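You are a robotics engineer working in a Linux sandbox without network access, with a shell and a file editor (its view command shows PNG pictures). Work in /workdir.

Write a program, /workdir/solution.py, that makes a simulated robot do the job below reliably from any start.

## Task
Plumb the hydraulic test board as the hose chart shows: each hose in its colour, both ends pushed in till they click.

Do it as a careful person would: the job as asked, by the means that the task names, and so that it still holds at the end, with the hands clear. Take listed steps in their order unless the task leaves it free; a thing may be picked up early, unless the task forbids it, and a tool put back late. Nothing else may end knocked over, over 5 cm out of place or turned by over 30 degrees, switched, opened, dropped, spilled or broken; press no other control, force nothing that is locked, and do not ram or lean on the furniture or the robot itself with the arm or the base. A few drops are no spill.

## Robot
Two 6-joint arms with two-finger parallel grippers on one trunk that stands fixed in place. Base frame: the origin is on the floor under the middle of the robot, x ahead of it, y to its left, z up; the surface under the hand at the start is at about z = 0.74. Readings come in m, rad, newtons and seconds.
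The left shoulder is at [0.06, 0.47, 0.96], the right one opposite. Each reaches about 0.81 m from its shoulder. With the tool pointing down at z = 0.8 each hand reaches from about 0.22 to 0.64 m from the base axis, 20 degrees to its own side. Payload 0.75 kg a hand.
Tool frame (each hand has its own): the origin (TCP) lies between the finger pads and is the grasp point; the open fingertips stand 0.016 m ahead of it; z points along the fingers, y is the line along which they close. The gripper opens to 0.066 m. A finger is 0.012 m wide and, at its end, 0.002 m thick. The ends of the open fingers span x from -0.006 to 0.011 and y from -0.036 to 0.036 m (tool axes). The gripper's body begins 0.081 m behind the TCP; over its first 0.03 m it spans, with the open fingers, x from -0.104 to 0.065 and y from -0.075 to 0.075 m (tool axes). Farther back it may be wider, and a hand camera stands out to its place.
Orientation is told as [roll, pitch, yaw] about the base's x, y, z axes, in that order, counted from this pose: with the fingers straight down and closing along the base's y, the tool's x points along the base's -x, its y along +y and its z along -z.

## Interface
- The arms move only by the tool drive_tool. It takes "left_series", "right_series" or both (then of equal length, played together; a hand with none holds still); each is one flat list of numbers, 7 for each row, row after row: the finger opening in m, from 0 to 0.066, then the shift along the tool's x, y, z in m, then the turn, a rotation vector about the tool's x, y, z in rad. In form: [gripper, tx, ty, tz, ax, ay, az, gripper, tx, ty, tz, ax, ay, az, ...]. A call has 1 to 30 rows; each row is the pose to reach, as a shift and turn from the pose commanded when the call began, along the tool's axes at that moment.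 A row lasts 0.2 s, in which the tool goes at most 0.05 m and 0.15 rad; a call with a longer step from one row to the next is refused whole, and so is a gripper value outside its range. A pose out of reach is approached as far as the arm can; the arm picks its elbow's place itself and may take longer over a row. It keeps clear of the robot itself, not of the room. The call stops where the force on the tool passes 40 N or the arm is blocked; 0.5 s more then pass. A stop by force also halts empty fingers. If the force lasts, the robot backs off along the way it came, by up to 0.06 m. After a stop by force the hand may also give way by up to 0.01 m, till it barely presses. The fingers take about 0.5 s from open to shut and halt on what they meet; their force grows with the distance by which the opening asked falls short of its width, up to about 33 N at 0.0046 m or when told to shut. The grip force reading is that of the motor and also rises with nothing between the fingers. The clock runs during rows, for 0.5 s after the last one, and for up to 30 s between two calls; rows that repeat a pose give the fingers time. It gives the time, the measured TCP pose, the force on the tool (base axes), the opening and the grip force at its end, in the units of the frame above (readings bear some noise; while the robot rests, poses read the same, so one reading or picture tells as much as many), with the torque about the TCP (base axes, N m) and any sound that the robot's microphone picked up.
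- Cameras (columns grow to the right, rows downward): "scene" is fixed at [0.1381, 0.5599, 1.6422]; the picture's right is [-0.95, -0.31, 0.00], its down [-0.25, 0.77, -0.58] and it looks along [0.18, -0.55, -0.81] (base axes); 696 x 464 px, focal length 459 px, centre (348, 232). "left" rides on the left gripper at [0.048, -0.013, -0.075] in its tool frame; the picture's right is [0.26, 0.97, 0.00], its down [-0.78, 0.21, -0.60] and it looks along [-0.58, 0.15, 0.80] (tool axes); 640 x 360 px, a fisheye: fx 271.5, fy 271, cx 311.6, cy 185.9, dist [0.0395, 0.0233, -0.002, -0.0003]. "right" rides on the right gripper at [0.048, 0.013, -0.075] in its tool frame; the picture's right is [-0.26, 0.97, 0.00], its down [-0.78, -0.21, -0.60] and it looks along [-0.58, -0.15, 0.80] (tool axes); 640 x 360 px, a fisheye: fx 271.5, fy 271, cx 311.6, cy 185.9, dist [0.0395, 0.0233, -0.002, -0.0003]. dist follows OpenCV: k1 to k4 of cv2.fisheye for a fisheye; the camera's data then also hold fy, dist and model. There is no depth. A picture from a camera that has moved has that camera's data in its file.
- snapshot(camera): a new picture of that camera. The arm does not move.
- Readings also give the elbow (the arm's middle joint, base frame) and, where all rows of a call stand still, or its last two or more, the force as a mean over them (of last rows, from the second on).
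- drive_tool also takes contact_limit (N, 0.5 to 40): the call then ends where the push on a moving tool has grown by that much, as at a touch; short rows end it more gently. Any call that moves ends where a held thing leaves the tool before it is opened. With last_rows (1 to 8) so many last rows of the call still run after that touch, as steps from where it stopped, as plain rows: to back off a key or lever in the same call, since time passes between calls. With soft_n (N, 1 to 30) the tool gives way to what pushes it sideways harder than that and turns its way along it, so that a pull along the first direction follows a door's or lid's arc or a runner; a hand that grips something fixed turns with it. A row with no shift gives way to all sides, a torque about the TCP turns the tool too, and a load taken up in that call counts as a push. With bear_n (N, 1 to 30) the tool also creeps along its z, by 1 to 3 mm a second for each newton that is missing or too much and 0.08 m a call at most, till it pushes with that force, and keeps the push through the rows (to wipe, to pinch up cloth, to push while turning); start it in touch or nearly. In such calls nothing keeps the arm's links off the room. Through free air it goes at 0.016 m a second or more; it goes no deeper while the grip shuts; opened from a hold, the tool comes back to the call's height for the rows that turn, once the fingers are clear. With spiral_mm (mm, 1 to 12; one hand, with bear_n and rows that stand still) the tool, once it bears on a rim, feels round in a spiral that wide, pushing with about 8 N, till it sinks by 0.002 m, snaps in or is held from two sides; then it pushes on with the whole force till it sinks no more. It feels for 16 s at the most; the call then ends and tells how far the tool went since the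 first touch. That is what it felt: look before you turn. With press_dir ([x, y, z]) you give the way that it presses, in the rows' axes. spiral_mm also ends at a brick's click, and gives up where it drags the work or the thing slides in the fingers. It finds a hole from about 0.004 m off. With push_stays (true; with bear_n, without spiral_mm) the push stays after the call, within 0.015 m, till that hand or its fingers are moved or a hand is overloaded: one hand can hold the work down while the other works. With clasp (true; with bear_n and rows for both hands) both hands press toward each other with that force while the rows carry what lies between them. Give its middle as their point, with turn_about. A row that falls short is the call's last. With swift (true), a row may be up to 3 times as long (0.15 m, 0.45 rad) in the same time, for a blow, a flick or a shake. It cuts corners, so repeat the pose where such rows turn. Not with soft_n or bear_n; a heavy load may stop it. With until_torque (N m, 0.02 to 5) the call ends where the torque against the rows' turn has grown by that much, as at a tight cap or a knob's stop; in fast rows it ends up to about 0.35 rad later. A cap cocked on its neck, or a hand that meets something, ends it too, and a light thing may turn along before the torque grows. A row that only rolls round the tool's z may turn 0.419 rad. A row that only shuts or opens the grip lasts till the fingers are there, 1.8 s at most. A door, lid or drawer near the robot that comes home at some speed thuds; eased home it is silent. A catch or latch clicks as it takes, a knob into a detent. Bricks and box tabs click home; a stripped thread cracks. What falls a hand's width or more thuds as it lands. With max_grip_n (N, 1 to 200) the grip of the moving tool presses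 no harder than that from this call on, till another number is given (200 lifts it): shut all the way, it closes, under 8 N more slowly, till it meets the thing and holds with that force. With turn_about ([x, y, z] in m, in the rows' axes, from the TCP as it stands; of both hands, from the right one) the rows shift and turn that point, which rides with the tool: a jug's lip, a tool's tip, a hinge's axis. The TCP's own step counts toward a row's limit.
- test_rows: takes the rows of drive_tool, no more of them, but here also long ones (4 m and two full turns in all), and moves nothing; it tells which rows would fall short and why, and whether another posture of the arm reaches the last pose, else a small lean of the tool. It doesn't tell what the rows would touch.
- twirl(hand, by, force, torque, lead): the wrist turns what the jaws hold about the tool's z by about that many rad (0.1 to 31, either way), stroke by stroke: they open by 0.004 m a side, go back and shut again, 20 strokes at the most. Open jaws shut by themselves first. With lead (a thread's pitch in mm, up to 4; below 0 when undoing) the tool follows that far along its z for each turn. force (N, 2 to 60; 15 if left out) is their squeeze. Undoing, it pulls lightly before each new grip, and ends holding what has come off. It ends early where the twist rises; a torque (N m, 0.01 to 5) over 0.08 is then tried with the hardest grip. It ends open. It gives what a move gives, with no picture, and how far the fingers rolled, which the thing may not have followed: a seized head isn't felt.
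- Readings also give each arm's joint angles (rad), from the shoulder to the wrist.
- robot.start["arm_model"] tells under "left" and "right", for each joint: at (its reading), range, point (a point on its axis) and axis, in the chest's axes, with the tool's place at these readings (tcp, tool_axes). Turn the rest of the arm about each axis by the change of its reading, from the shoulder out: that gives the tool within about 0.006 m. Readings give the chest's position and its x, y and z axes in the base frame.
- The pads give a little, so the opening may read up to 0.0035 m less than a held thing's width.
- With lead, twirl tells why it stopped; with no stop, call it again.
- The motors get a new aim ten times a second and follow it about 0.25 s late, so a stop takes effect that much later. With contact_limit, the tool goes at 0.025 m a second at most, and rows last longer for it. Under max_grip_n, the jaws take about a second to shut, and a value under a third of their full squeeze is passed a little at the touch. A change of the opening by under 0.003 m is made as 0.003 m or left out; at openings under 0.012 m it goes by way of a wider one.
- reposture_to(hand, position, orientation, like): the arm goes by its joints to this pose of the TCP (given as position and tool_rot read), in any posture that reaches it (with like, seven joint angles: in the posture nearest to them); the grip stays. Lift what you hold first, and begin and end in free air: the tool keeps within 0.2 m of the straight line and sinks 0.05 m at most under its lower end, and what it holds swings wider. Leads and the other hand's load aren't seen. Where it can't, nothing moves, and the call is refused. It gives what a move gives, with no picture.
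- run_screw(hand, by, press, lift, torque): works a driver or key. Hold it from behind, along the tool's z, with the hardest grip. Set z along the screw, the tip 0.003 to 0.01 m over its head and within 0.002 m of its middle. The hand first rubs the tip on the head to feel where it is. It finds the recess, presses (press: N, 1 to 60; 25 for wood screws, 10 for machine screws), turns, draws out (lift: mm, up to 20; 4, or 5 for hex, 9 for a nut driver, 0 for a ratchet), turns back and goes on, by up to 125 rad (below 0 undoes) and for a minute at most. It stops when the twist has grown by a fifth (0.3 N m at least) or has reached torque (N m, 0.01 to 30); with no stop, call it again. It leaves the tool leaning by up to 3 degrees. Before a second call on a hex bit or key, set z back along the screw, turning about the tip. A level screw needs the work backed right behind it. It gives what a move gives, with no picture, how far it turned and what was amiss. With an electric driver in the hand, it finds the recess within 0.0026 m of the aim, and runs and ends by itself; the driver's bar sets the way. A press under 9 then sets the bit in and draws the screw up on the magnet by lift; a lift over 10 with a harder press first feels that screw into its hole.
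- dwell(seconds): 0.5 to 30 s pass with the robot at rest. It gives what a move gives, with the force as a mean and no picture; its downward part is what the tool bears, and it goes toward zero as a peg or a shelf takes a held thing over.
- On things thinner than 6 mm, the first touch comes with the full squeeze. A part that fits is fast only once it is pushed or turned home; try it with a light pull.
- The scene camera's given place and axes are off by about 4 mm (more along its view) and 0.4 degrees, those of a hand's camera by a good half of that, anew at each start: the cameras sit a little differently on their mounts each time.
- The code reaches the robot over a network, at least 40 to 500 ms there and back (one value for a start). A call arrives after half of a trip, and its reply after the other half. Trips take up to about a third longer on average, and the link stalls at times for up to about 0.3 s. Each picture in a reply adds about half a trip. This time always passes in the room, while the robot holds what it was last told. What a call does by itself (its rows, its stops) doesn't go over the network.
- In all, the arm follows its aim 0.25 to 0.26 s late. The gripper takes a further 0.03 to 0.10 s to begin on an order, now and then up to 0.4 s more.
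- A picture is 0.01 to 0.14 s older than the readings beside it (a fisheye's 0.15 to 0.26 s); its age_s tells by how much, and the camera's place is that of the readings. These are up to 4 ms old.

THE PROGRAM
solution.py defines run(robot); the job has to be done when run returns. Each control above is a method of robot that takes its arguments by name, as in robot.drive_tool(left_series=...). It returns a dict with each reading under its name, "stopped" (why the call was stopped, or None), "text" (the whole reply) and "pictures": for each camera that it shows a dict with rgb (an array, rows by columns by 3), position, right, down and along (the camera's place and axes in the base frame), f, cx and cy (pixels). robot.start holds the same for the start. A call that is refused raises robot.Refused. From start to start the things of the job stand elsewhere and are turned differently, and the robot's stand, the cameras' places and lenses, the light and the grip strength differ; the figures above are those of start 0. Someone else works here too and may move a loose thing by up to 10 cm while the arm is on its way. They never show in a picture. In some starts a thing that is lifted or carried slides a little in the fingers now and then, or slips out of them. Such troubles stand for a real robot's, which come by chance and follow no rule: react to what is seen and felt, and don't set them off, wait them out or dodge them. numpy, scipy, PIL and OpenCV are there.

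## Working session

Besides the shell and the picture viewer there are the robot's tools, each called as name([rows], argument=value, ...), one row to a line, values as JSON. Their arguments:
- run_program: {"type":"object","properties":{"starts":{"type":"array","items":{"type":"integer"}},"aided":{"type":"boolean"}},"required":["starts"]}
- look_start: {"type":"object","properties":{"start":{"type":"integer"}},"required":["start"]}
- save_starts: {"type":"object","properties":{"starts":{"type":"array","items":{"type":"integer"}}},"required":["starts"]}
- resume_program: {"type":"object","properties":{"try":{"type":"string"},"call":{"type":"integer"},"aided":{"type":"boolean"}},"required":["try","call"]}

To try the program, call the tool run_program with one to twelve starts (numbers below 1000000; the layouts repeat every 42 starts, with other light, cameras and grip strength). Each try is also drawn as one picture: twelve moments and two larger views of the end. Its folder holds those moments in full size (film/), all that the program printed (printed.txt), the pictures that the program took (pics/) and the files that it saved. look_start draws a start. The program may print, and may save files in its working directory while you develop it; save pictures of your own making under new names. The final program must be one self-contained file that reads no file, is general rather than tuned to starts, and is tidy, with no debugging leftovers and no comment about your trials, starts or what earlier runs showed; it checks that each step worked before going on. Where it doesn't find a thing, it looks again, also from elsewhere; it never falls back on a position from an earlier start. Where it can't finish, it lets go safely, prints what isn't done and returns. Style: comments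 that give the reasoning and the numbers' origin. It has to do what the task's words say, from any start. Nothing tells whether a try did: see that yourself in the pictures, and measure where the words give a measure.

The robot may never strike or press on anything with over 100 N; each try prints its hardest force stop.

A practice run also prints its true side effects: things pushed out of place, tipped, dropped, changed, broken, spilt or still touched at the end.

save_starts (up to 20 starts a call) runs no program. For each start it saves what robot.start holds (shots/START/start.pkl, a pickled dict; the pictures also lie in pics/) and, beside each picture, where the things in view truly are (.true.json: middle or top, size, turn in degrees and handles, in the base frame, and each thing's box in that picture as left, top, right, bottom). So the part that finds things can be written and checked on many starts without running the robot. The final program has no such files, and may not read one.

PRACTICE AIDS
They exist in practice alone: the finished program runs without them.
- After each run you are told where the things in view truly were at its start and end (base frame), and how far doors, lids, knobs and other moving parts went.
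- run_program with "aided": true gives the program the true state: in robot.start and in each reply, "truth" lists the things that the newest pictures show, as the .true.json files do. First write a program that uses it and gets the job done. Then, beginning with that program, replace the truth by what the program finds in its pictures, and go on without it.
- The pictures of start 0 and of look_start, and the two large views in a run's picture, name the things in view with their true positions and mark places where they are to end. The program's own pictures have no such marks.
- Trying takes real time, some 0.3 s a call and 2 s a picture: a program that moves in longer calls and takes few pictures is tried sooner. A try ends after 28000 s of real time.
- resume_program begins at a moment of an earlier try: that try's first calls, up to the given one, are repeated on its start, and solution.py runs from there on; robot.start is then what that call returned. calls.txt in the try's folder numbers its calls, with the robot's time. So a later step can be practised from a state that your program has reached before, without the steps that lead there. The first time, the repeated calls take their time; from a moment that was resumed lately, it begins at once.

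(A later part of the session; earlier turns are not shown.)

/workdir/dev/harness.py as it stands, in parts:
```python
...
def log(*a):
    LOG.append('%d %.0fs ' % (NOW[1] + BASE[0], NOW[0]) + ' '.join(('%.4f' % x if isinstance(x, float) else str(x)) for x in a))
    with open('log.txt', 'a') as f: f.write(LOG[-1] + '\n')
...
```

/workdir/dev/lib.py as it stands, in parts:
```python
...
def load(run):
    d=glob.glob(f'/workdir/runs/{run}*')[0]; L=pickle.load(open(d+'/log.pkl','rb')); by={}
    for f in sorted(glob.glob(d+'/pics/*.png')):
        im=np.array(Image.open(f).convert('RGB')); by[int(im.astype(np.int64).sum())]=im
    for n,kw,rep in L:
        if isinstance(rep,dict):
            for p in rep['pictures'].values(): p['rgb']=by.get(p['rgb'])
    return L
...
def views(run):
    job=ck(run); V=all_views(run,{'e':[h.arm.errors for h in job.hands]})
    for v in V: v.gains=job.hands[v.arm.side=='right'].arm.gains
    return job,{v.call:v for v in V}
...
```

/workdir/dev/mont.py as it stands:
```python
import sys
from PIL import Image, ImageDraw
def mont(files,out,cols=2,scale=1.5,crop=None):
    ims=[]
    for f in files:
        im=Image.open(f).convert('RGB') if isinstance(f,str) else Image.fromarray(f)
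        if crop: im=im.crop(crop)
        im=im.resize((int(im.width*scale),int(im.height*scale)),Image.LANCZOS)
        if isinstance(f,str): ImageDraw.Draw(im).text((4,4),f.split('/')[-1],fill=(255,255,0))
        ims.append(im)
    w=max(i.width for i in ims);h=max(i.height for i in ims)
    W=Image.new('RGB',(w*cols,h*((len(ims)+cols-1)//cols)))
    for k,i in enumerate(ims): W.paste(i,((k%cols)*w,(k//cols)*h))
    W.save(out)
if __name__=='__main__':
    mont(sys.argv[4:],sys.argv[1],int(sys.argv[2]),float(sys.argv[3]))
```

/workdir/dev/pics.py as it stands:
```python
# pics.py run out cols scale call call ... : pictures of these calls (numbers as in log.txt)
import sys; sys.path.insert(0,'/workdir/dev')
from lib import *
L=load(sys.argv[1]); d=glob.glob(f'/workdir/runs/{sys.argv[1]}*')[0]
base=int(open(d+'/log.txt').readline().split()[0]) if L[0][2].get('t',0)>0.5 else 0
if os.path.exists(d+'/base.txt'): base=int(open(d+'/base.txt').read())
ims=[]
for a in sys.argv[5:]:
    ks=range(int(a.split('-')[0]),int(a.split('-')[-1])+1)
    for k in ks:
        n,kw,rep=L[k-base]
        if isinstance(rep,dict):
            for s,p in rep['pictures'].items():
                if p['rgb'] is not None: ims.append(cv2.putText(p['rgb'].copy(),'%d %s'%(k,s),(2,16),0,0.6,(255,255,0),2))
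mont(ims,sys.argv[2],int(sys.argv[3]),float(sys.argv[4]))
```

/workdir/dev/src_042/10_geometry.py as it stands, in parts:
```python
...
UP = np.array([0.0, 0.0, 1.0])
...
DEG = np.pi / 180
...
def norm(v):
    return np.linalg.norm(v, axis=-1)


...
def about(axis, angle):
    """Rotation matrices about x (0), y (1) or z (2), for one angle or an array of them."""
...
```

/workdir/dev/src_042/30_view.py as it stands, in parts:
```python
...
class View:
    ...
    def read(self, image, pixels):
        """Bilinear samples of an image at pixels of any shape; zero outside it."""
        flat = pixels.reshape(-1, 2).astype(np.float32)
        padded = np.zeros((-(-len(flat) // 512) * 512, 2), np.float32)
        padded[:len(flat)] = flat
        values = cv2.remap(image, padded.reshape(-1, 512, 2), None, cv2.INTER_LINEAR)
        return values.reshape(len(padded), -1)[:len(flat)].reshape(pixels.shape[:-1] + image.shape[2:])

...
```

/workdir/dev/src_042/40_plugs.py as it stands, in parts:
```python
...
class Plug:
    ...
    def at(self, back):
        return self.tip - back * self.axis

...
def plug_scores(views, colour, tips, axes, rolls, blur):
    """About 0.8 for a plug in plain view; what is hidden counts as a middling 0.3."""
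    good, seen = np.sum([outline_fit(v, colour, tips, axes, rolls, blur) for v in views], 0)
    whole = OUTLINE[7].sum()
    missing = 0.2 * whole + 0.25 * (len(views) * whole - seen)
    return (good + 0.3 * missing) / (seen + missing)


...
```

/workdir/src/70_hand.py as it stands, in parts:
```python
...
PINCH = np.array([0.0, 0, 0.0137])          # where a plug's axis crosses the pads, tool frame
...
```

```bash
cd /workdir; d=runs/049_start137; awk '($1>=542 && $1<=748)' $d/log.txt | grep -v ' tap ' | cut -c1-215; awk '($1>=211 && $1<=246)' $d/log.txt | cut -c1-200
```

```text
542 1125s == plug green 3 anchor None
546 1129s  near ends green ['mid [ 0.2666 -0.2157  0.7463] az 179 dip 0 s 0.74', 'mid [ 0.2769 -0.3539  0.7463] az -174 dip 0 s 0.65', 'mid [ 0.2663 -0.2165  0.7463] az 179 dip -0 s 0.75', 'mid [ 0.2766 -0.3545  0.7
550 1138s   close look mid [ 0.2663 -0.2164  0.7457] az 179 dip 1 s 0.69 [true [   7.7 -139.6    3.3] dip 24]
552 1144s   above mid [ 0.2665 -0.2165  0.7458] az 178 dip 1 s 0.70 now 0.74 LOOSE [ 90.  42. -15.   0.   0.] 0.0240 [0.72 0.36 2.3  0.57 0.34 0.22]
555 1149s STOPPED right joints allow a turn about the tool's z of: [2.793, -3.316] | stops so far: 1, the hardest at 42 N | stopped in row 5 (right hand): the force on the tool passed its limit at 42 N (the readings
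557 1151s   picked mid [ 0.2666 -0.2167  0.7461] az 178 dip 2 s 0.71 [true [   7.4 -139.3    2.9] dip 24] miss [-0.4 -0.4 -4.1] theta 88.9 back 41.3 n -3.6 y 1.1 w 0.0000
563 1158s  near ends green ['mid [ 0.2657 -0.2158  0.7464] az -180 dip -0 s 0.74', 'mid [ 0.2771 -0.3538  0.7456] az -174 dip 0 s 0.67', 'mid [ 0.2652 -0.2165  0.7462] az -179 dip 0 s 0.73', 'mid [ 0.2767 -0.3545  0
567 1167s   close look mid [ 0.2655 -0.2163  0.7456] az -179 dip 1 s 0.67 [true [   8.5 -139.7    3.4] dip 24]
567 1167s   crowded 0
567 1167s   crowded 0
569 1174s   above mid [ 0.2656 -0.2163  0.7458] az -180 dip 2 s 0.71 now 0.74 LOOSE [ 90.  42. -15.   0.   0.] 0.0240 [0.72 0.36 2.3  0.57 0.35 0.18]
572 1179s STOPPED right joints allow a turn about the tool's z of: [2.793, -3.142] | stops so far: 2, the hardest at 44 N | stopped in row 6 (right hand): the force on the tool passed its limit at 44 N (the readings
574 1180s STOPPED right joints allow a turn about the tool's z of: [2.793, -3.142] | stops so far: 3, the hardest at 44 N | stopped in row 2 (right hand): the force on the tool passed its limit at 40 N (the readings
575 1181s   picked mid [ 0.2656 -0.2162  0.7453] az -180 dip 2 s 0.72 [true [   8.4 -139.8    3.7] dip 24] miss [-3.2 -0.4 -4. ] theta 89.6 back 40.3 n -4.5 y -0.3 w 0.0000
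581 1189s  near ends green ['mid [ 0.264  -0.2159  0.7463] az -178 dip 0 s 0.73', 'mid [ 0.277  -0.354   0.7462] az -174 dip 1 s 0.66', 'mid [ 0.2638 -0.2163  0.7464] az -179 dip 0 s 0.72', 'mid [ 0.2766 -0.3547  0.
585 1196s   close look mid [ 0.2787 -0.3538  0.7491] az -178 dip 25 s 0.66 [true [-4.7 -2.2 -0.1] dip 24]
587 1198s   above mid [ 0.2786 -0.3539  0.7491] az -177 dip 25 s 0.70 now 0.77 firm [52. 24.  0.  0.  4.] 0.0240 [0.41 0.34 2.31 0.12 0.7  0.27]
590 1202s   picked mid [ 0.2786 -0.3539  0.7491] az -177 dip 24 s 0.74 [true [-4.6 -2.1 -0.1] dip 24] miss [-1.3 -0.4 -0.7] theta 52.8 back 24.9 n 3.9 y -0.7 w 0.0121
592 1208s   peel mid [ 0.4935 -0.3471  1.0063] az -178 dip 64 s 1.00 [ 0.34  0.03  1.73 -0.18  0.94  0.38]
592 1208s   landing [ 0.344 -0.217  0.746]
594 1216s   dangle mid [ 0.2796 -0.2516  0.9885] az -178 dip 45 s 1.00 [ 0.84 -0.19  1.97 -0.11  1.27  0.83]
594 1216s   port 3 az 80 [ 0.87  0.5   2.18 -0.86 -0.55  0.44]
599 1223s   hold: slide 0.0 score 0.57 w 0.0121 [true [-1.2 -2.6  0.2] dip 89]
599 1223s   rings 1 [ 0.  -0.1 -0.1]
602 1230s HEARD snap
602 1230s   push   tip 0.5 -1.0 -9.4 [-2.2 -3.8 30.3]
605 1234s   ck
605 1234s == plug green stick base anchor 3
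609 1244s  loose end? ['mid [ 0.3422 -0.2269  0.7484] az -107 dip 16 s 0.62[true [-3.2 -2.1  1.6] dip 14]', 'mid [ 0.4284 -0.0925  0.7979] az 64 dip 44 s 0.30[true [-128.4   37.5   -8.9] dip 89]']
613 1252s   close look mid [ 0.3417 -0.2264  0.7501] az -109 dip 12 s 0.65 [true [-2.7 -2.6 -0.1] dip 14]
615 1257s   above mid [ 0.3418 -0.2264  0.7501] az -109 dip 11 s 0.68 now 0.74 firm [52. 24.  0.  0.  4.] 0.0240 [ 0.82  0.72  1.6  -0.19  1.25 -0.32]
618 1261s   picked mid [ 0.3418 -0.2264  0.7501] az -109 dip 12 s 0.57 [true [-6.8 -2.6 -1.1] dip 16] miss [-1.2 -1.3 -1.9] theta 52.0 back 24.9 n 2.9 y 0.6 w 0.0123
619 1262s   port stick base az 70 [ 0.72  0.54  2.06 -0.94 -0.49  0.55]
624 1270s   hold: slide 1.0 score 0.44 w 0.0122 [true [-0.6 -1.7 -1.9] dip 85]
624 1270s   rings 2 [ 0.2 -0.3  0.3]
629 1284s HEARD snap
629 1284s   push   tip -0.8 -0.7 -9.6 [-4.4 -3.  27.4]
632 1287s   ck
632 1287s == plug green 4 anchor None
638 1298s  near ends green ['mid [ 0.2635 -0.216   0.7464] az -179 dip 0 s 0.73', 'mid [ 0.2638 -0.2162  0.7464] az -179 dip 0 s 0.73']
642 1307s   close look mid [ 0.2639 -0.2164  0.7458] az -179 dip 0 s 0.70 [true [-2.9 -1.6  0.2] dip 0]
644 1313s   above mid [ 0.264  -0.2162  0.7456] az -180 dip 0 s 0.72 now 0.79 LOOSE [ 90.  55. -15.   0.   0.] 0.0240 [0.69 0.38 2.25 0.55 0.39 0.18]
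649 1320s   picked mid [ 0.2641 -0.2162  0.7456] az -180 dip 1 s 0.76 [true [ 35.9 161.2  43.4] dip 89] miss [-2.4 -0.6 -4.8] theta 89.6 back 54.9 n -4.7 y 0.8 w 0.0000
655 1328s  near ends green ['mid [ 0.264  -0.2157  0.7465] az -180 dip 1 s 0.73', 'mid [ 0.2635 -0.2161  0.7461] az -179 dip -0 s 0.73']
660 1341s   close look mid [ 0.2637 -0.2159  0.7451] az -180 dip 1 s 0.68 [true [-2.7 -2.1  0.9] dip 0]
660 1341s   crowded 0
660 1341s   crowded 0
663 1352s   above mid [ 0.2639 -0.2161  0.7454] az -180 dip 1 s 0.71 now 0.75 LOOSE [ 90.  24. -15.   0.   0.] 0.0240 [0.77 0.34 2.36 0.61 0.3  0.19]
666 1356s STOPPED right joints allow a turn about the tool's z of: [2.793, -3.142] | stops so far: 4, the hardest at 48 N | stopped in row 5 (right hand): the force on the tool passed its limit at 48 N (the readings
668 1358s STOPPED right joints allow a turn about the tool's z of: [2.793, -3.142] | stops so far: 5, the hardest at 48 N | stopped in row 2 (right hand): the force on the tool passed its limit at 40 N (the readings
669 1359s   picked mid [ 0.264  -0.2162  0.7458] az -180 dip 1 s 0.71 [true [ 36.  161.2  43.2] dip 89] miss [-2.1 -0.2 -4.8] theta 90.1 back 22.9 n -4.6 y -0.3 w 0.0000
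675 1367s  near ends green ['mid [ 0.264 -0.223  0.746] az 179 dip -0 s 0.74', 'mid [ 0.2642 -0.2228  0.7459] az 178 dip -0 s 0.73']
677 1370s  lookout 0.0600 0.2200 ['mid [ 0.5571 -0.2395  0.7465] az -2 dip -10 s 0.59', 'mid [0.4031 0.0408 0.7564] az -122 dip 17 s 0.46']
682 1384s   close look mid [ 0.5562 -0.2395  0.7463] az -2 dip -1 s 0.73 [true [-171.2  158.5   42.7] dip 90]
684 1387s   above mid [ 0.5563 -0.2396  0.7465] az -2 dip -1 s 0.76 now 0.78 firm [52. 24.  0.  0.  0.] 0.0240 [ 0.58  0.71  1.76 -1.36  0.38 -1.3 ]
689 1394s   picked mid [ 0.5562 -0.2397  0.7467] az -2 dip -3 s 0.75 [true [-171.2  158.7   42.3] dip 90] miss [-1.9 -2.  -2.2] theta 53.2 back 23.2 n -0.9 y -0.3 w 0.0122
691 1400s   peel mid [ 0.3314 -0.2308  1.045 ] az -2 dip 19 s 1.00 [ 0.87 -0.15  1.76 -0.24  1.34 -2.2 ]
691 1400s   landing [ 0.377 -0.243  0.746]
693 1406s   dangle mid [ 0.4591 -0.2755  1.0082] az -2 dip 20 s 1.00 [ 0.53  0.1   1.58 -0.17  1.22 -2.53]
693 1406s   port 4 az 75 [ 0.83  0.45  2.33 -0.69 -0.62  0.29]
698 1415s   hold: slide -0.5 score 0.48 w 0.0122 [true [  1.6  36.1 -25. ] dip 89]
698 1415s   rings 2 [ 0.1 -0.   0. ]
702 1426s   push   tip -0.5 -0.1 -8.2 [ 3.6  3.9 28.8]
703 1428s   rock   tip -0.6 -0.3 -9.5 [ 7.4 10.6 16.3]
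704 1431s   rock   tip -0.9 -0.4 -9.5 [-6.4 -6.4 29. ]
705 1433s   WEDGED tip -4.5 0.4 -8.1 [ 13.9  19.9 -30. ]
709 1438s   push   tip 1.5 -0.7 -9.3 [-4.6 -5.8 31. ]
710 1440s   rock   tip 0.4 -0.6 -12.1 [ 8.6 12.  13.3]
711 1443s   rock   tip -0.6 -0.0 -12.5 [-1.5  1.1 13.7]
712 1445s   WEDGED tip -4.2 0.2 -10.7 [ 14.2  19.5 -29.4]
716 1450s HEARD snap
716 1450s   push   tip -0.6 -0.5 -11.4 [ 6.5  7.  22.8]
719 1454s   ck
719 1454s == plug green stick rod anchor 4
723 1463s  loose end? ['mid [ 0.3602 -0.2281  0.7457] az -62 dip 7 s 0.71[true [ 24.8 147.1  43.3] dip 90]']
727 1471s   close look mid [ 0.3595 -0.2276  0.7498] az -62 dip 16 s 0.72 [true [-2.5 -2.4 -0.8] dip 18]
730 1480s   above mid [ 0.3597 -0.2276  0.75  ] az -62 dip 16 s 0.75 now 0.80 firm [52. 24. 15.  0.  0.] 0.0240 [ 0.93  0.51  2.02 -0.71  0.72 -0.44]
735 1487s   picked mid [ 0.3598 -0.2276  0.7501] az -62 dip 16 s 0.77 [true [-2.8 -2.4 -1.1] dip 18] miss [-1.  -2.1 -0.7] theta 52.2 back 24.0 n 0.8 y 2.1 w 0.0116
736 1488s   port stick rod az 85 [ 0.53  0.71  1.69 -1.69 -0.7   1.02]
741 1496s   hold: slide 0.0 score 0.60 w 0.0116 [true [-71.8  -5.9 -30.4] dip 90]
741 1496s   rings 1 [0.3 0.3 0.5]
745 1507s HEARD snap
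745 1507s   push   tip -0.9 -0.8 -9.2 [-5.8 -6.8 27.1]
748 1511s   ck
748 1511s == plug white 5 anchor None
211 447s == receive green right
221 470s   close look mid [ 0.2961 -0.0317  0.787 ] az -91 dip 15 s 0.57 [true [-1.1 -2.3  1. ] dip 19]
223 475s   above mid [ 0.2961 -0.0315  0.787 ] az -90 dip 17 s 0.65 now 0.79 LOOSE [70. 24.  0.  0.  4.] 0.0240 [ 1.1   0.77  1.26 -0.04  1.19 -0.44]
226 479s   picked mid [ 0.2961 -0.0314  0.7871] az -90 dip 17 s 0.69 [true [-1.1 -2.6  0.9] dip 19] miss [1.4 0.5 1.6] theta 69.7 back 22.6 n 5.8 y -1.7 w 0.0122
228 484s   peel mid [0.2676 0.1869 1.0052] az -110 dip 64 s 1.00 [ 1.28  0.76  0.72 -0.05  0.89  0.07]
231 496s   dangle mid [ 0.526  -0.353   1.0058] az 180 dip 20 s 1.00 [0.24 0.46 1.06 0.01 1.62 0.24]
235 503s   laid mid [ 0.2741 -0.3542  0.7461] az -179 dip -0 s 1.00 [0.38 0.41 2.24 0.17 0.83 0.23]
236 505s   ck
240 510s  near ends blue ['mid [0.2694 0.3227 0.7464] az -178 dip 2 s 0.68', 'mid [0.2691 0.3231 0.7459] az -172 dip -0 s 0.65']
240 510s  near ends green []
240 510s  near ends red ['mid [0.2586 0.184  0.7465] az -179 dip 0 s 0.73', 'mid [0.2581 0.1836 0.7467] az -179 dip 0 s 0.72']
240 510s  near ends white []
240 510s  near ends yellow ['mid [0.263  0.2217 0.7465] az 178 dip 0 s 0.71', 'mid [0.2709 0.3859 0.7448] az -172 dip -1 s 0.67', 'mid [0.2626 0.2212 0.7466] az 177 dip 1 s 0.71', 'mid [0.2705 0.3872 
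245 517s  near ends blue []
245 517s  near ends green ['mid [ 0.2661 -0.2159  0.7463] az 179 dip 0 s 0.75', 'mid [ 0.2768 -0.3539  0.7458] az -174 dip 0 s 0.67', 'mid [ 0.2662 -0.216   0.7461] az 179 dip 0 s 0.74', 'mid [ 0.2767
245 517s  near ends red []
245 517s  near ends white ['mid [ 0.3225 -0.2743  0.747 ] az 176 dip 4 s 0.65', 'mid [ 0.3811 -0.3922  0.7473] az 178 dip 2 s 0.59', 'mid [ 0.3225 -0.2743  0.7477] az 177 dip 4 s 0.69', 'mid [ 0.3819 
245 517s  near ends yellow []
246 520s == passes []
246 520s   ck
246 520s == plug yellow 2 anchor None
```

```bash
cd /workdir; d=runs/049_start131; awk '($1>=664 && $1<=790)' $d/log.txt | grep -v ' tap ' | cut -c1-170 | grep -v ' ck$'; python3 - <<'E'
import pickle
L=pickle.load(open('runs/049_start137/log.pkl','rb'))
for k in (553,554,555,556,570,571,572,664,665,666):
    n,kw,r=L[k]; print(k,n,r.get('right_position'),r.get('right_ft_force'),r.get('right_torque'))
E
python3 dev/pics.py 049_start137 v/a.png 3 1.0 341 343 350 552 556 648; python3 dev/m9.py 41 | grep -v '^49' | awk '{for(i=1;i<=NF;i++) if($i=="dip") print $2,$(i+1)}' | sort | awk '{a[$1]=a[$1]" "$2} END{for(k in a) print k,a[k]}'
```

```text
664 1588s == plug white bucket base anchor 5
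668 1599s  loose end? ['mid [ 0.2812 -0.2367  0.7526] az -136 dip -11 s 0.78', 'mid [ 0.3325 -0.2189  0.7481] az -102 dip 20 s 0.66']
672 1609s   close look mid [ 0.3326 -0.2181  0.7509] az -104 dip 29 s 0.70 
674 1615s   above mid [ 0.3327 -0.2182  0.7508] az -103 dip 29 s 0.74 now 0.77 firm [52. 24.  0.  0.  4.] 0.0240 [ 0.8   0.54  1.87 -0.1   0.87 -0.46]
677 1620s   picked mid [ 0.3327 -0.2182  0.7507] az -103 dip 29 s 0.59  miss [-1.  -0.4 -0.8] theta 52.5 back 24.0 n 3.2 y 1.0 w 0.0108
678 1622s   port bucket base az 70 [ 0.76  0.57  2.01 -0.91 -0.47  0.56]
683 1630s   hold: slide -4.0 score 0.52 w 0.0106 
683 1630s   rings 2 [ 0.6 -0.2  0.9]
691 1656s   push   tip 8.3 0.4 -3.8 [-4.3 -1.4 26. ]
692 1659s   rock   tip 9.8 0.5 -6.5 [13.  17.1  9.9]
693 1662s   rock   tip 5.3 1.3 -8.5 [-6.4 -4.5 25.8]
696 1666s   hold: slide -4.5 score 0.49 w 0.0106 
702 1679s   laid mid [ 0.339  -0.238   0.7461] az -80 dip 0 s 1.00 [ 0.95  0.72  1.7  -0.48  1.26 -0.52]
702 1679s == plug white bucket base anchor 5
706 1689s   close look mid [ 0.3394 -0.2237  0.7554] az -91 dip -28 s 0.77 
708 1693s   above mid [ 0.3394 -0.2237  0.7553] az -91 dip -28 s 0.77 now 0.74 LOOSE [110.  24.   0.   0.   4.] 0.0240 [ 0.79  0.52  1.9  -0.14  0.83 -0.66]
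713 1702s   picked mid [ 0.3395 -0.2237  0.7553] az -91 dip -28 s 0.77  miss [3.6 4.2 4.8] theta 109.7 back 25.5 n 1.2 y 2.8 w 0.0121
718 1711s   laid mid [ 0.3674 -0.2309  0.7461] az -72 dip 0 s 1.00 [ 0.5   0.51  2.01  0.59  0.64 -1.86]
718 1711s == plug white bucket base anchor 5
722 1720s   close look mid [ 0.3599 -0.2264  0.7546] az -91 dip -22 s 0.79 
724 1724s   above mid [ 0.36   -0.2264  0.7544] az -91 dip -22 s 0.82 now 0.80 LOOSE [90. 24.  0.  0.  4.] 0.0240 [ 0.83  0.66  1.68 -0.28  1.1  -0.56]
727 1730s   picked mid [ 0.36   -0.2264  0.7543] az -91 dip -22 s 0.83  miss [-0.9 -0.5  0.3] theta 90.6 back 23.4 n 3.8 y 1.3 w 0.0114
732 1739s   laid mid [ 0.3945 -0.2198  0.7461] az -64 dip 0 s 1.00 [ 0.65  0.58  1.81  0.02  0.75 -1.39]
732 1739s == plug white bucket base anchor 5
736 1749s   close look mid [ 0.3933 -0.2067  0.7519] az -81 dip -23 s 0.81 
738 1753s   above mid [ 0.3932 -0.2068  0.7517] az -81 dip -23 s 0.83 now 0.83 LOOSE [90. 24.  0.  0.  4.] 0.0240 [ 0.83  0.74  1.53 -0.34  1.15 -0.71]
741 1758s   picked mid [ 0.3933 -0.2068  0.7517] az -81 dip -23 s 0.84  miss [-0.6  0.2  1.3] theta 89.7 back 22.8 n 5.2 y 1.1 w 0.0121
746 1767s   laid mid [ 0.3674 -0.2309  0.7461] az -72 dip 0 s 1.00 [ 0.68  0.52  1.93 -0.01  0.7  -1.2 ]
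746 1767s == plug white bucket base anchor 5
750 1776s   close look mid [ 0.3608 -0.2262  0.755 ] az -90 dip -21 s 0.79 
752 1780s   above mid [ 0.361  -0.2262  0.755 ] az -90 dip -20 s 0.79 now 0.76 LOOSE [90. 24.  0.  0.  4.] 0.0240 [ 0.82  0.65  1.7  -0.28  1.08 -0.59]
757 1789s   picked mid [ 0.3612 -0.2263  0.7546] az -90 dip -21 s 0.78  miss [1.  0.9 2.3] theta 90.9 back 24.1 n 1.9 y 3.0 w 0.0114
762 1798s   laid mid [ 0.3099 -0.2412  0.7461] az -88 dip 0 s 1.00 [ 0.75  0.41  2.14  0.02  0.58 -0.88]
762 1798s == plug white bucket base anchor 5
766 1806s   close look mid [ 0.3174 -0.2249  0.7504] az -76 dip -11 s 0.83 
768 1810s   above mid [ 0.3174 -0.225   0.7501] az -76 dip -11 s 0.82 now 0.79 firm [70. 24.  0.  0.  4.] 0.0240 [ 1.    0.66  1.78 -0.42  1.13 -0.55]
771 1816s   picked mid [ 0.3175 -0.2248  0.7501] az -76 dip -11 s 0.85  miss [-0.8 -1.   0.6] theta 69.9 back 23.6 n 4.5 y 1.6 w 0.0106
772 1817s   port bucket base az 65 [ 0.76  0.69  2.11 -0.45 -0.91  0.16]
777 1826s   hold: slide -0.5 score 0.63 w 0.0106 
777 1826s   rings 1 [ 0.7 -0.2  0.7]
781 1839s HEARD snap
781 1839s   push   tip 0.5 -0.0 -8.9 [-1.7  0.5 27.3]
784 1843s == plug white 6 anchor None
790 1855s  near ends white ['mid [ 0.2824 -0.2181  0.7464] az -144 dip 1 s 0.80', 'mid [ 0.2819 -0.2188  0.7457] az -143 dip -1 s 0.80', 'mid [ 0.4113 -0.338   0.7468] az
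553 drive_tool [0.2873, -0.2246, 0.7636] [-9.5, -12.6, 21.1] [0.2, 0.03, 0.21]
554 drive_tool [0.287, -0.2276, 0.7702] [5.8, 4.1, -8.6] [0.09, -0.26, -0.13]
555 drive_tool [0.2862, -0.2272, 0.7638] [0.2, -1.8, 5.2] [0.19, -0.11, 0.01]
556 snapshot None None None
570 drive_tool [0.2893, -0.2235, 0.7636] [-9.7, -12.7, 22.7] [0.18, 0.1, 0.22]
571 drive_tool [0.2848, -0.227, 0.7701] [3.0, 2.8, -8.5] [0.11, -0.29, -0.15]
572 drive_tool [0.2845, -0.2246, 0.7637] [0.0, -1.4, 6.5] [0.13, -0.11, 0.14]
664 drive_tool [0.2682, -0.2236, 0.7635] [-10.5, -16.9, 29.3] [0.2, 0.26, 0.32]
665 drive_tool [0.266, -0.2271, 0.7699] [5.1, 6.0, -8.0] [0.07, -0.24, -0.16]
666 drive_tool [0.2657, -0.2252, 0.7636] [0.9, -1.5, 3.6] [0.19, -0.12, -0.02]
P  -1 0 0 0 0 0 0 0 1 1 1 1 1 10 11 13 14 2 3 3 4 6
T  -1 -2 0 0 10 14 15 15 16 16 18 2 21 25 3 5 6 6 6 7 7 9
1  -2 11 11 12 13 13 14 15 16 16 18 19 2 20 23 24 24 25 27 5 6 9 9
2  10 15 17 17 18 21 23 25 26 26 26 27 28 29 29 29 29 30 31 32 32 35
3  -2 0 0 0 13 13 14 15 18 19 22 23 24 28 32 33 34 34 36 38 47 6 7
4  1 1 10 10 13 15 16 16 16 16 17 2 23 23 24 3 4 4 8 8 9 9
5  13 17 17 17 2 2 21 29 4 4 4 4 5 5 5 5 7 7 7 8 8 9
6  0 0 1 14 2 2 2 2 2 2 3 3 3 3 3 3 3 4 5 5 6
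```

View /workdir/v/a.png

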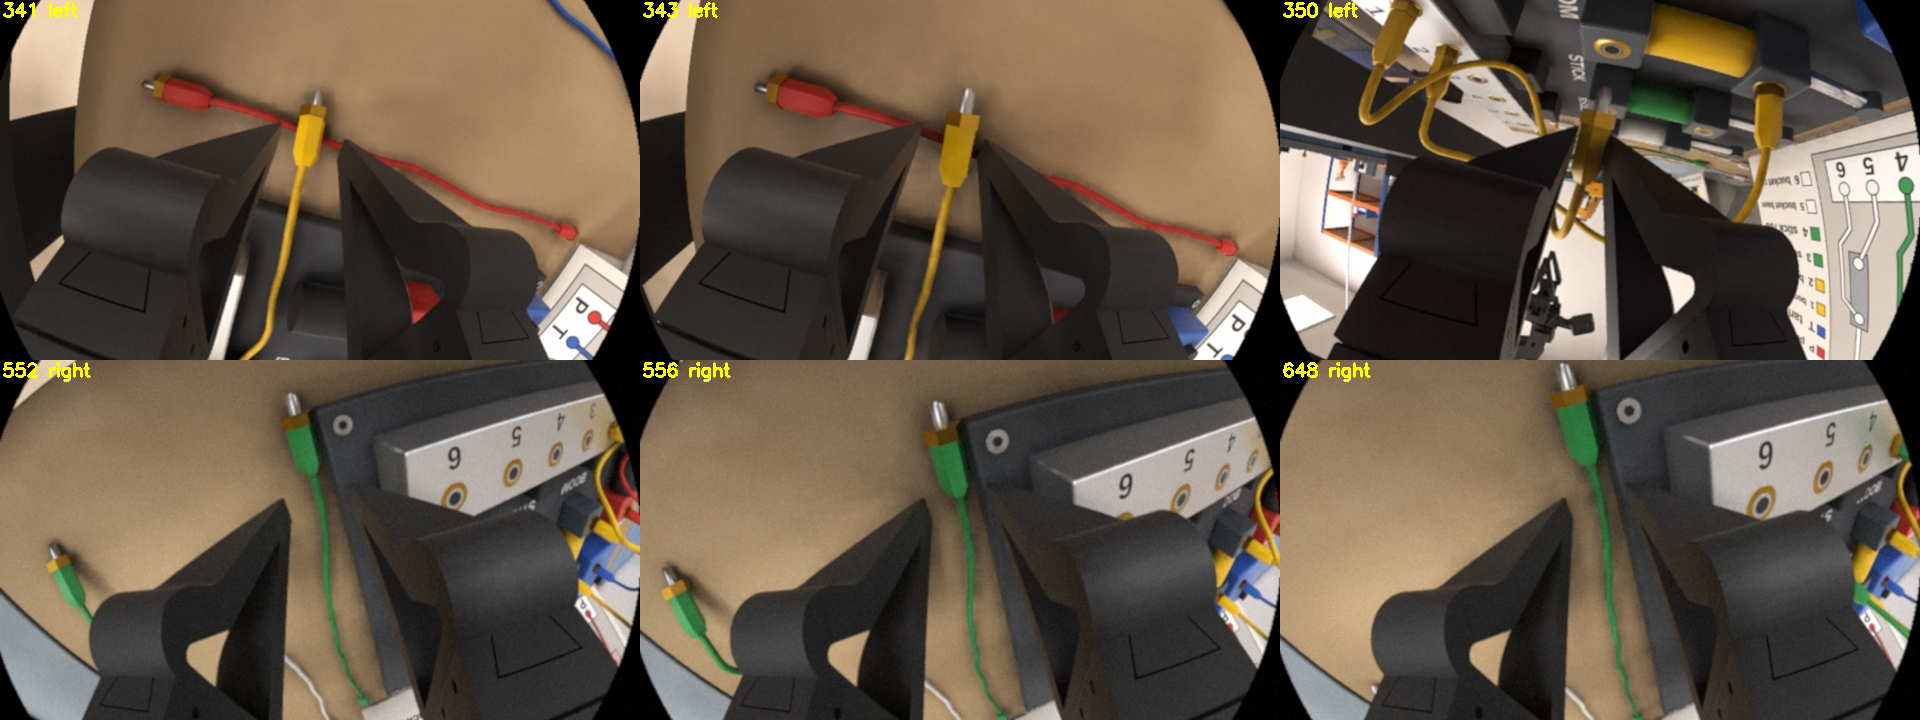

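```bash
cd /workdir; cat > dev/mv.py <<'E'
import re,glob,sys,pickle,numpy as np
np.set_printoptions(precision=3,suppress=True,linewidth=200)
for d in sorted(glob.glob('/workdir/runs/%s*'%sys.argv[1])):
    L=pickle.load(open(d+'/log.pkl','rb')); steps=[(int(m[0]),m[1]) for m in re.findall(r'(\d+) \d+s == (.*)',open(d+'/log.txt').read())]
    last={}
    for k,(n,kw,rep) in enumerate(L):
        if not isinstance(rep,dict) or 'truth' not in rep: continue
        step=[s for c,s in steps if c<k]; step=step[-1] if step else ''
        for col in ('red','blue','yellow','green'):
            E=[np.array(t['centre']) for t in rep['truth'] if t['name']==col+' hose end']
            if len(E)!=(2 if col in('red','blue') else 4): continue
            E=np.array(E)
            if col in last:
                k0,E0=last[col]; dd=np.linalg.norm(E-E0,axis=1)
                span=[s for c,s in steps if k0<=c<k]+[([s for c,s in steps if c<k0] or [''])[-1]]
                for h in range(len(E)//2):
                    m=dd[2*h:2*h+2]
                    if 0.012<m.max() and not any(col in s for s in span):
                        j=2*h+m.argmax(); print(d[-11:],k0,k,col,E0[j],'->',E[j],'|',span[::-1])
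            last[col]=k,E
E
python3 dev/mv.py 049; echo; python3 dev/mv.py 044 | cut -c1-170
```

```text
044_start84 242 243 blue [0.552 0.249 0.746] -> [0.503 0.238 0.746] | ['plug yellow 2 anchor None']
044_start86 60 61 blue [ 0.658 -0.345  0.746] -> [ 0.636 -0.334  0.746] | ['give yellow right']
044_start86 61 62 blue [ 0.357 -0.297  0.746] -> [ 0.354 -0.268  0.746] | ['give yellow right']
044_start88 77 78 blue [ 0.39  -0.234  0.746] -> [ 0.387 -0.21   0.746] | ['receive yellow left']
044_start88 99 100 red [0.396 0.274 0.746] -> [0.397 0.25  0.746] | ['give green left']
044_start88 293 294 blue [0.321 0.373 0.747] -> [0.332 0.328 0.747] | ['plug yellow 1 anchor None']
044_start90 240 241 blue [0.321 0.251 0.75 ] -> [0.483 0.285 0.907] | ['plug yellow 2 anchor None']
044_start90 241 242 blue [0.483 0.285 0.907] -> [0.256 0.277 0.75 ] | ['plug yellow 2 anchor None']
044_start90 255 256 blue [0.258 0.275 0.751] -> [0.523 0.212 0.909] | ['plug yellow 2 anchor None']
044_start90 256 257 blue [0.523 0.212 0.909] -> [0.299 0.214 0.753] | ['plug yellow 2 anchor None']
044_start93 295 296 blue [0.269 0.332 0.747] -> [0.268 0.319 0.747] | ['plug yellow 1 anchor None']
044_start93 296 297 blue [0.268 0.319 0.747] -> [0.269 0.286 0.746] | ['plug yellow 1 anchor None']
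044_start95 297 298 blue [0.268 0.258 0.746] -> [0.267 0.238 0.746] | ['plug yellow 1 anchor None']
044_start97 60 61 blue [ 0.655 -0.374  0.746] -> [ 0.627 -0.363  0.746] | ['give yellow right']
```

```bash
cd /workdir; python3 - <<'E'
import pickle,numpy as np
L=pickle.load(open('runs/049_start137/log.pkl','rb')); p=None
for k,(n,kw,rep) in enumerate(L[:250]):
    if isinstance(rep,dict) and 'truth' in rep:
        E=[(t['name'],t['centre']) for t in rep['truth'] if t['name'].startswith('green hose') and t['centre'][1]<-0.15]
        if E and E!=p: print(k,n,[e[1] for e in E]); p=E
E
awk '($1>=46 && $1<=190)' runs/049_start137/log.txt | grep -E '==|peel|dangle|laid|picked' | cut -c1-130
```

```text
0 start [[0.409, -0.248, 0.743]]
23 snapshot [[0.409, -0.248, 0.743], [0.263, -0.255, 0.746]]
38 snapshot [[0.409, -0.248, 0.743]]
40 snapshot [[0.409, -0.248, 0.743], [0.263, -0.255, 0.746]]
43 snapshot [[0.409, -0.248, 0.743]]
52 snapshot [[0.409, -0.248, 0.743], [0.263, -0.255, 0.746]]
54 snapshot [[0.409, -0.248, 0.743]]
56 snapshot [[0.409, -0.248, 0.743], [0.263, -0.255, 0.746]]
65 drive_tool [[0.409, -0.243, 0.743], [0.263, -0.253, 0.746]]
66 drive_tool [[0.409, -0.244, 0.743], [0.263, -0.253, 0.746]]
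73 snapshot [[0.409, -0.244, 0.743]]
75 snapshot [[0.409, -0.244, 0.743], [0.263, -0.253, 0.746]]
80 snapshot [[0.409, -0.244, 0.743], [0.263, -0.253, 0.746], [0.555, -0.238, 0.746]]
85 drive_tool [[0.409, -0.249, 0.743], [0.263, -0.255, 0.746], [0.554, -0.238, 0.746]]
95 snapshot [[0.409, -0.249, 0.743]]
101 snapshot [[0.409, -0.249, 0.743], [0.263, -0.255, 0.746]]
160 drive_tool [[0.409, -0.236, 0.743], [0.264, -0.218, 0.746]]
161 drive_tool [[0.409, -0.236, 0.743], [0.264, -0.219, 0.746]]
162 drive_tool [[0.409, -0.236, 0.743], [0.264, -0.218, 0.746]]
166 snapshot [[0.409, -0.236, 0.743]]
173 snapshot [[0.409, -0.236, 0.743], [0.264, -0.218, 0.746]]
175 snapshot [[0.409, -0.236, 0.743], [0.264, -0.218, 0.746], [0.554, -0.238, 0.746]]
179 drive_tool [[0.409, -0.233, 0.743], [0.264, -0.218, 0.746], [0.554, -0.238, 0.746]]
180 drive_tool [[0.409, -0.234, 0.743], [0.263, -0.218, 0.746], [0.554, -0.238, 0.746]]
190 snapshot [[0.409, -0.234, 0.743]]
196 snapshot [[0.409, -0.234, 0.743], [0.263, -0.218, 0.746]]
229 drive_tool [[0.517, -0.226, 0.956], [0.47, -0.247, 1.05], [0.519, -0.213, 0.812], [0.409, -0.234, 0.743], [0.263, -0.218, 0.746]]
230 drive_tool [[0.572, -0.361, 0.952], [0.523, -0.358, 1.048], [0.579, -0.365, 0.807], [0.409, -0.234, 0.743], [0.263, -0.218, 0.746]]
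231 drive_tool [[0.572, -0.359, 0.908], [0.523, -0.358, 1.006], [0.579, -0.361, 0.763], [0.409, -0.234, 0.743], [0.263, -0.218, 0.746]]
232 drive_tool [[0.409, -0.357, 0.752], [0.272, -0.357, 0.781], [0.553, -0.353, 0.746], [0.409, -0.234, 0.743], [0.263, -0.218, 0.746]]
233 drive_tool [[0.415, -0.357, 0.744], [0.271, -0.356, 0.75], [0.561, -0.353, 0.746], [0.409, -0.234, 0.743], [0.263, -0.218, 0.746]]
234 drive_tool [[0.415, -0.357, 0.747], [0.274, -0.356, 0.749], [0.56, -0.353, 0.746], [0.409, -0.234, 0.743], [0.263, -0.218, 0.746]]
238 snapshot [[0.415, -0.357, 0.747], [0.274, -0.356, 0.749], [0.56, -0.353, 0.746], [0.409, -0.234, 0.743]]
46 94s == passes [('yellow', 'right'), ('blue', 'right'), ('white', 'left'), ('green', 'left')]
46 94s == give yellow right
59 112s   picked mid [ 0.2595 -0.3677  0.7455] az -178 dip -1 s 0.76 [true [-4.5 -2.3  0.5] dip 0] miss [-1.7 -0.5 -0.7] theta 70.
61 117s   peel mid [ 0.4788 -0.3587  1.0218] az -178 dip 44 s 1.00 [ 0.31 -0.02  1.72 -0.13  1.02  0.32]
64 127s   dangle mid [ 0.2964 -0.2059  1.0011] az 90 dip 20 s 1.00 [ 0.83 -0.02  1.74 -0.    1.43  2.39]
68 134s   laid mid [0.2949 0.0461 0.7861] az 91 dip -0 s 1.00 [1.08 0.72 1.4  0.24 0.73 2.48]
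69 139s == receive yellow left
83 165s   picked mid [0.2942 0.0435 0.7877] az 91 dip 19 s 0.70 [true [-0.2 -1.5  0.3] dip 16] miss [1.4 0.1 1.5] theta 70.6 back 
85 170s   peel mid [ 0.2961 -0.1671  1.0062] az 91 dip 65 s 1.00 [-1.13  0.74  0.79 -0.38  0.91  0.54]
88 182s   dangle mid [0.5176 0.3897 1.002 ] az -179 dip 20 s 1.00 [-0.17  0.39  1.2   0.    1.55 -0.19]
92 189s   laid mid [0.2663 0.3858 0.7461] az -179 dip -0 s 1.00 [-0.29  0.38  2.32 -0.14  0.76 -0.18]
93 192s == give white left
106 212s   picked mid [0.2286 0.3093 0.7448] az 173 dip 1 s 0.81  miss [ 0.2  0.6 -1. ] theta 70.3 back 23.2 n 1.2 y 0.9 w 0.0121
108 218s   peel mid [0.4448 0.2839 1.0214] az 173 dip 44 s 1.00 [-0.53 -0.02  1.74  0.2   1.04 -0.49]
111 227s   dangle mid [0.2908 0.1975 0.9994] az -89 dip 20 s 1.00 [-0.86 -0.01  1.74 -0.    1.41 -2.44]
115 234s   laid mid [ 0.296  -0.0539  0.7861] az -89 dip 0 s 1.00 [-1.09  0.75  1.37 -0.23  0.73 -2.52]
116 239s == receive white right
131 272s   picked mid [ 0.294  -0.0519  0.7874] az -86 dip 20 s 0.58  miss [-0.8  0.  -0.3] theta 65.1 back 23.2 n 4.0 y 0.4 w 0.0
133 277s   peel mid [0.2577 0.1657 1.0042] az -108 dip 64 s 1.00 [ 1.27  0.69  0.82 -0.    0.95  0.  ]
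136 289s   dangle mid [ 0.6217 -0.3659  0.9681] az 160 dip 65 s 1.00 [ 0.33  0.4   1.43 -0.57  0.82  0.96]
140 296s   laid mid [ 0.3745 -0.3931  0.7461] az -179 dip -0 s 1.00 [0.19 0.62 1.82 0.08 1.13 0.13]
141 298s == give blue right
154 317s   picked mid [ 0.3193 -0.3341  0.7449] az -177 dip 1 s 0.67 [true [-4.3 -1.9  1.1] dip 0] miss [-0.6 -0.1 -1.4] theta 90.
156 323s   peel mid [ 0.5383 -0.3208  1.0189] az -177 dip 44 s 1.00 [ 0.4   0.05  1.79 -0.44  0.59  0.63]
159 333s   dangle mid [ 0.2966 -0.2048  0.9986] az 91 dip 20 s 1.00 [ 0.95  0.18  1.55 -0.2   1.71  2.52]
163 340s   laid mid [0.2949 0.0461 0.7861] az 91 dip -0 s 1.00 [ 1.14  0.94  0.94 -0.    1.27  2.7 ]
164 345s == receive blue left
178 371s   picked mid [0.2931 0.0449 0.7889] az 85 dip 16 s 0.73 [true [-0.1 -1.9 -0.9] dip 17] miss [0.4 1.1 0.6] theta 69.3 back
180 376s   peel mid [ 0.2726 -0.166   1.0061] az 84 dip 65 s 1.00 [-1.15  0.73  0.79 -0.43  0.97  0.65]
183 387s   dangle mid [0.5195 0.3299 0.9985] az -179 dip 20 s 1.00 [-0.29  0.47  1.07 -0.    1.61 -0.31]
187 395s   laid mid [0.267  0.3258 0.7461] az -179 dip -0 s 1.00 [-0.46  0.43  2.22 -0.22  0.83 -0.3 ]
188 397s == give green left
```

```bash
cd /workdir; python3 - <<'E'
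import pickle,re,numpy as np
for s in (127,131,137):
    d='runs/049_start%d'%s; L=pickle.load(open(d+'/log.pkl','rb')); T=open(d+'/log.txt').read()
    for b in re.split(r'\n\d+ \d+s == ',T):
        if b.startswith('give') and 'white' not in b.split('\n')[0]:
            col=b.split()[1]; k0=int(re.search(r'(\d+) \d+s   dangle',b).group(1)); m=re.search(r'(\d+) \d+s   laid mid \[(.*?)\]',b); k1=int(m.group(1)); laid=np.array(m.group(2).split(),float)
            print(s,col,laid)
            for k in range(k0-1,k1+1):
                E=[np.array(t['centre']) for t in L[k][2].get('truth',[]) if t['name']==col+' hose end'] if isinstance(L[k][2],dict) else []
                print('    ',k,[ (e-laid*[1,1,0]).round(3).tolist() for e in E if abs(e[0]-laid[0])<0.06])
E
```

```text
127 yellow [0.3493 0.0242 0.7861]
     63 [[-0.059, 0.2, 0.746], [-0.004, -0.25, 1.04], [-0.008, -0.315, 0.798]]
     64 [[-0.059, 0.2, 0.746], [-0.005, -0.25, 0.999], [-0.006, -0.318, 0.758]]
     65 [[-0.059, 0.2, 0.746], [-0.005, -0.002, 0.817], [-0.022, -0.283, 0.75]]
     66 [[-0.059, 0.2, 0.746], [-0.004, -0.0, 0.786], [-0.022, -0.284, 0.75]]
     67 [[-0.059, 0.2, 0.746], [-0.004, -0.002, 0.788], [-0.022, -0.284, 0.75]]
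     68 [[-0.059, 0.2, 0.746], [-0.004, -0.002, 0.788], [-0.022, -0.284, 0.75]]
127 blue [0.3493 0.0242 0.7861]
     157 [[-0.005, -0.251, 1.038], [-0.002, -0.318, 0.796]]
     158 [[-0.005, -0.251, 1.0], [-0.005, -0.319, 0.758]]
     159 [[-0.006, -0.001, 0.815], [-0.022, -0.279, 0.747]]
     160 [[-0.006, -0.001, 0.787], [-0.022, -0.281, 0.747]]
     161 [[-0.007, -0.0, 0.788], [-0.022, -0.281, 0.747]]
     162 [[-0.007, -0.0, 0.788], [-0.022, -0.281, 0.747]]
127 green [ 0.3492 -0.0358  0.7861]
     207 [[0.011, 0.253, 1.046], [0.038, 0.326, 0.806]]
     208 [[-0.006, 0.249, 1.04], [-0.001, 0.316, 0.799]]
     209 [[-0.006, 0.249, 0.999], [-0.001, 0.315, 0.76]]
     210 [[-0.006, 0.003, 0.814], [0.001, 0.286, 0.748]]
     211 [[-0.006, 0.001, 0.786], [0.001, 0.289, 0.748]]
     212 [[-0.005, 0.003, 0.788], [0.001, 0.288, 0.748]]
131 yellow [0.2967 0.0437 0.7861]
     63 [[0.001, -0.251, 1.041], [0.004, -0.325, 0.8]]
     64 [[0.0, -0.251, 1.001], [0.002, -0.326, 0.76]]
     65 [[0.0, 0.0, 0.816], [0.014, -0.281, 0.748]]
     66 [[-0.001, 0.0, 0.788], [0.013, -0.286, 0.748]]
     67 [[-0.005, -0.003, 0.789], [0.011, -0.286, 0.747]]
     68 [[-0.005, -0.003, 0.789], [0.011, -0.286, 0.747]]
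131 blue [0.2967 0.0437 0.7861]
     162 [[0.0, -0.251, 1.037], [-0.006, -0.317, 0.794]]
     163 [[-0.001, -0.25, 0.995], [-0.005, -0.322, 0.758]]
     164 [[-0.001, 0.0, 0.818], [0.018, -0.281, 0.747]]
     165 [[-0.002, 0.0, 0.787], [0.019, -0.286, 0.747]]
     166 [[-0.002, -0.001, 0.788], [0.019, -0.285, 0.747]]
     167 [[-0.002, -0.001, 0.788], [0.019, -0.285, 0.747]]
131 green [ 0.2969 -0.0363  0.7861]
     209 [[-0.002, 0.249, 1.04], [0.004, 0.316, 0.798]]
     210 [[-0.002, 0.249, 0.999], [0.002, 0.318, 0.758]]
     211 [[0.005, 0.006, 0.815], [0.021, 0.293, 0.752]]
     212 [[0.004, 0.003, 0.788], [0.021, 0.293, 0.751]]
     213 [[0.005, 0.008, 0.788], [0.021, 0.294, 0.75]]
     214 [[0.005, 0.008, 0.788], [0.021, 0.294, 0.75]]
137 yellow [0.2949 0.0461 0.7861]
     63 [[-0.031, 0.176, 0.746], [0.0, -0.253, 1.04]]
     64 [[-0.031, 0.176, 0.746], [0.0, -0.253, 1.002]]
     65 [[-0.031, 0.176, 0.746], [-0.002, -0.004, 0.817]]
     66 [[-0.031, 0.176, 0.746], [-0.001, -0.003, 0.786]]
     67 [[-0.031, 0.176, 0.746], [-0.001, -0.004, 0.788]]
     68 [[-0.031, 0.176, 0.746], [-0.001, -0.004, 0.788]]
137 blue [0.2949 0.0461 0.7861]
     158 [[0.0, -0.253, 1.04], [-0.003, -0.321, 0.798]]
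     159 [[0.0, -0.253, 1.0], [-0.002, -0.323, 0.758]]
     160 [[0.0, -0.003, 0.816], [-0.028, -0.285, 0.749]]
     161 [[0.0, -0.002, 0.787], [-0.032, -0.287, 0.748]]
     162 [[-0.002, -0.003, 0.788], [-0.032, -0.287, 0.748]]
     163 [[-0.002, -0.003, 0.788], [-0.032, -0.287, 0.748]]
137 green [ 0.2957 -0.0339  0.7861]
     205 [[-0.003, 0.247, 1.041], [0.001, 0.315, 0.8], [-0.033, -0.184, 0.746]]
     206 [[-0.003, 0.247, 1.001], [-0.001, 0.317, 0.759], [-0.033, -0.184, 0.746]]
     207 [[-0.003, -0.002, 0.816], [0.017, 0.28, 0.748], [-0.033, -0.184, 0.746]]
     208 [[-0.001, -0.002, 0.788], [0.018, 0.285, 0.748], [-0.033, -0.184, 0.746]]
     209 [[-0.001, -0.0, 0.788], [0.018, 0.285, 0.748], [-0.033, -0.184, 0.746]]
     210 [[-0.001, -0.0, 0.788], [0.018, 0.285, 0.748], [-0.033, -0.184, 0.746]]
```

```bash
cd /workdir; cat > dev/tilt.py <<'E'
import sys,re; sys.path.insert(0,'/workdir/dev')
from lib import *
rows=[]
for run in sys.argv[2:]:
    job,V=views(run); held=None
    for l in open(glob.glob(f'/workdir/runs/{run}*')[0]+'/log.txt'):
        m=re.match(r'\d+ \d+s == plug (\w+) (.*) anchor',l)
        if m: col,name=m.groups()
        m=re.search(r'picked .*theta (\S+) back (\S+) n (\S+)',l)
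        if m:
            th,b,n=map(float,m.groups()); ax=about(1,th*DEG)@UP; held=Plug(PINCH+b/1000*ax+n/1000*np.array([ax[2],0,-ax[0]]),ax); first=True
        m=re.match(r'(\d+) \d+s   hold: slide (\S+) score (\S+).*?(dip (\d+))?\]?$',l.rstrip())
        if m and first and int(m.group(1)) in V:
            first=False; v=V[int(m.group(1))]; pos,tool=v.tool
            S,T=np.meshgrid(np.linspace(-0.008,0.008,33),np.arange(-30,31,2)*DEG); S,T=S.ravel(),T.ravel()
            R=about(1,T); piv=held.at(0.0235); ax=R@held.axis; tips=piv+(0.0235+S)[:,None]*ax
            sc=plug_scores([v],col,pos+tips@tool.T,ax@tool.T,0.26,0.0008); k=sc.argmax(); z=sc[np.abs(T)<1e-6].max()
            ts=[t for t in v.truth or [] if t['name']==col+' hose end']; tilt=np.nan; off=np.nan
            if ts:
                mid=pos+tool@held.middle; t=min(ts,key=lambda t:norm(np.array(t['centre'])-mid))
                if norm(np.array(t['centre'])-mid)<0.012: tilt=t['tilt']
            rows.append((run,int(m.group(1)),col,name,tilt,T[k]/DEG,S[k]*1000,sc[k],z,sc.reshape(31,33).max(1)))
pickle.dump(rows,open(sys.argv[1],'wb'))
E
R=($(ls runs | grep -E '^04[149]_')); n=${#R[@]}; (timeout 400 python3 dev/tilt.py /tmp/t1.pkl ${R[@]:0:12} & timeout 400 python3 dev/tilt.py /tmp/t2.pkl ${R[@]:12} ; wait); python3 - <<'E'
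import pickle,numpy as np
r=pickle.load(open('/tmp/t1.pkl','rb'))+pickle.load(open('/tmp/t2.pkl','rb'))
print(len(r))
for x in sorted(r,key=lambda x:-(x[7]-x[8]))[:28]: print(x[0],x[1],x[2],x[3],'true',x[4],'est %.0f slide %.1f sc %.2f z %.2f'%x[5:9])
print('--')
for x in sorted([x for x in r if x[4]>=9],key=lambda x:-x[4]): print(x[0],x[1],x[2],x[3],'true',x[4],'est %.0f slide %.1f sc %.2f z %.2f'%x[5:9])
e=np.array([x[5] for x in r if x[4]<4]); print(len(e),e.mean(),e.std())
E
```

```text
326
041_start46 578 red pump true 7 est 14 slide -1.0 sc 0.55 z 0.40
041_start61 330 yellow boom base true 2 est 8 slide 0.0 sc 0.54 z 0.40
044_start89 398 yellow boom base true 1 est 30 slide 4.0 sc 0.50 z 0.36
049_start131 683 white bucket base true nan est 18 slide -2.5 sc 0.64 z 0.52
044_start102 544 green stick base true nan est -2 slide 0.0 sc 0.68 z 0.56
041_start42 263 yellow boom rod true 2 est 10 slide 3.0 sc 0.55 z 0.43
041_start44 262 yellow boom rod true 1 est 30 slide -0.5 sc 0.44 z 0.32
044_start95 273 yellow boom rod true 1 est 20 slide 5.0 sc 0.49 z 0.37
049_start131 567 green 4 true 2 est -2 slide 0.0 sc 0.66 z 0.54
044_start97 379 blue tank true 2 est 14 slide 0.5 sc 0.55 z 0.44
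044_start90 425 blue T true 1 est 10 slide 0.5 sc 0.62 z 0.51
044_start89 455 blue tank true 1 est 12 slide 0.0 sc 0.56 z 0.45
049_start137 350 yellow boom base true 19 est 10 slide 0.0 sc 0.52 z 0.41
041_start61 374 blue T true 3 est 10 slide -0.5 sc 0.60 z 0.49
044_start95 666 red P true 1 est 14 slide 0.5 sc 0.58 z 0.48
049_start137 325 yellow 1 true 3 est 26 slide 0.5 sc 0.44 z 0.34
041_start42 318 yellow boom base true 2 est -28 slide 8.0 sc 0.41 z 0.31
044_start89 320 yellow 2 true 1 est 8 slide 0.0 sc 0.54 z 0.44
041_start53 381 blue tank true 2 est 12 slide 0.5 sc 0.57 z 0.47
044_start93 245 yellow 2 true 2 est 6 slide 0.5 sc 0.54 z 0.45
041_start61 278 yellow boom rod true 3 est 10 slide 0.0 sc 0.46 z 0.37
041_start52 379 blue tank true 3 est 16 slide 1.5 sc 0.55 z 0.47
041_start44 364 yellow boom base true 2 est -2 slide 0.5 sc 0.48 z 0.39
041_start61 182 green 3 true 3 est 14 slide 0.0 sc 0.56 z 0.47
044_start93 381 blue tank true 3 est 16 slide 1.0 sc 0.54 z 0.46
041_start44 442 red P true 6 est 8 slide -1.0 sc 0.56 z 0.48
044_start90 476 red P true 1 est 10 slide 0.5 sc 0.63 z 0.55
044_start97 271 yellow boom rod true 1 est 8 slide 0.0 sc 0.49 z 0.40
--
049_start137 350 yellow boom base true 19 est 10 slide 0.0 sc 0.52 z 0.41
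044_start95 608 blue tank true 13 est 10 slide 4.5 sc 0.41 z 0.37
044_start103 433 red P true 9 est 12 slide 0.5 sc 0.64 z 0.56
185 5.718918918918919 8.137130041836015
```

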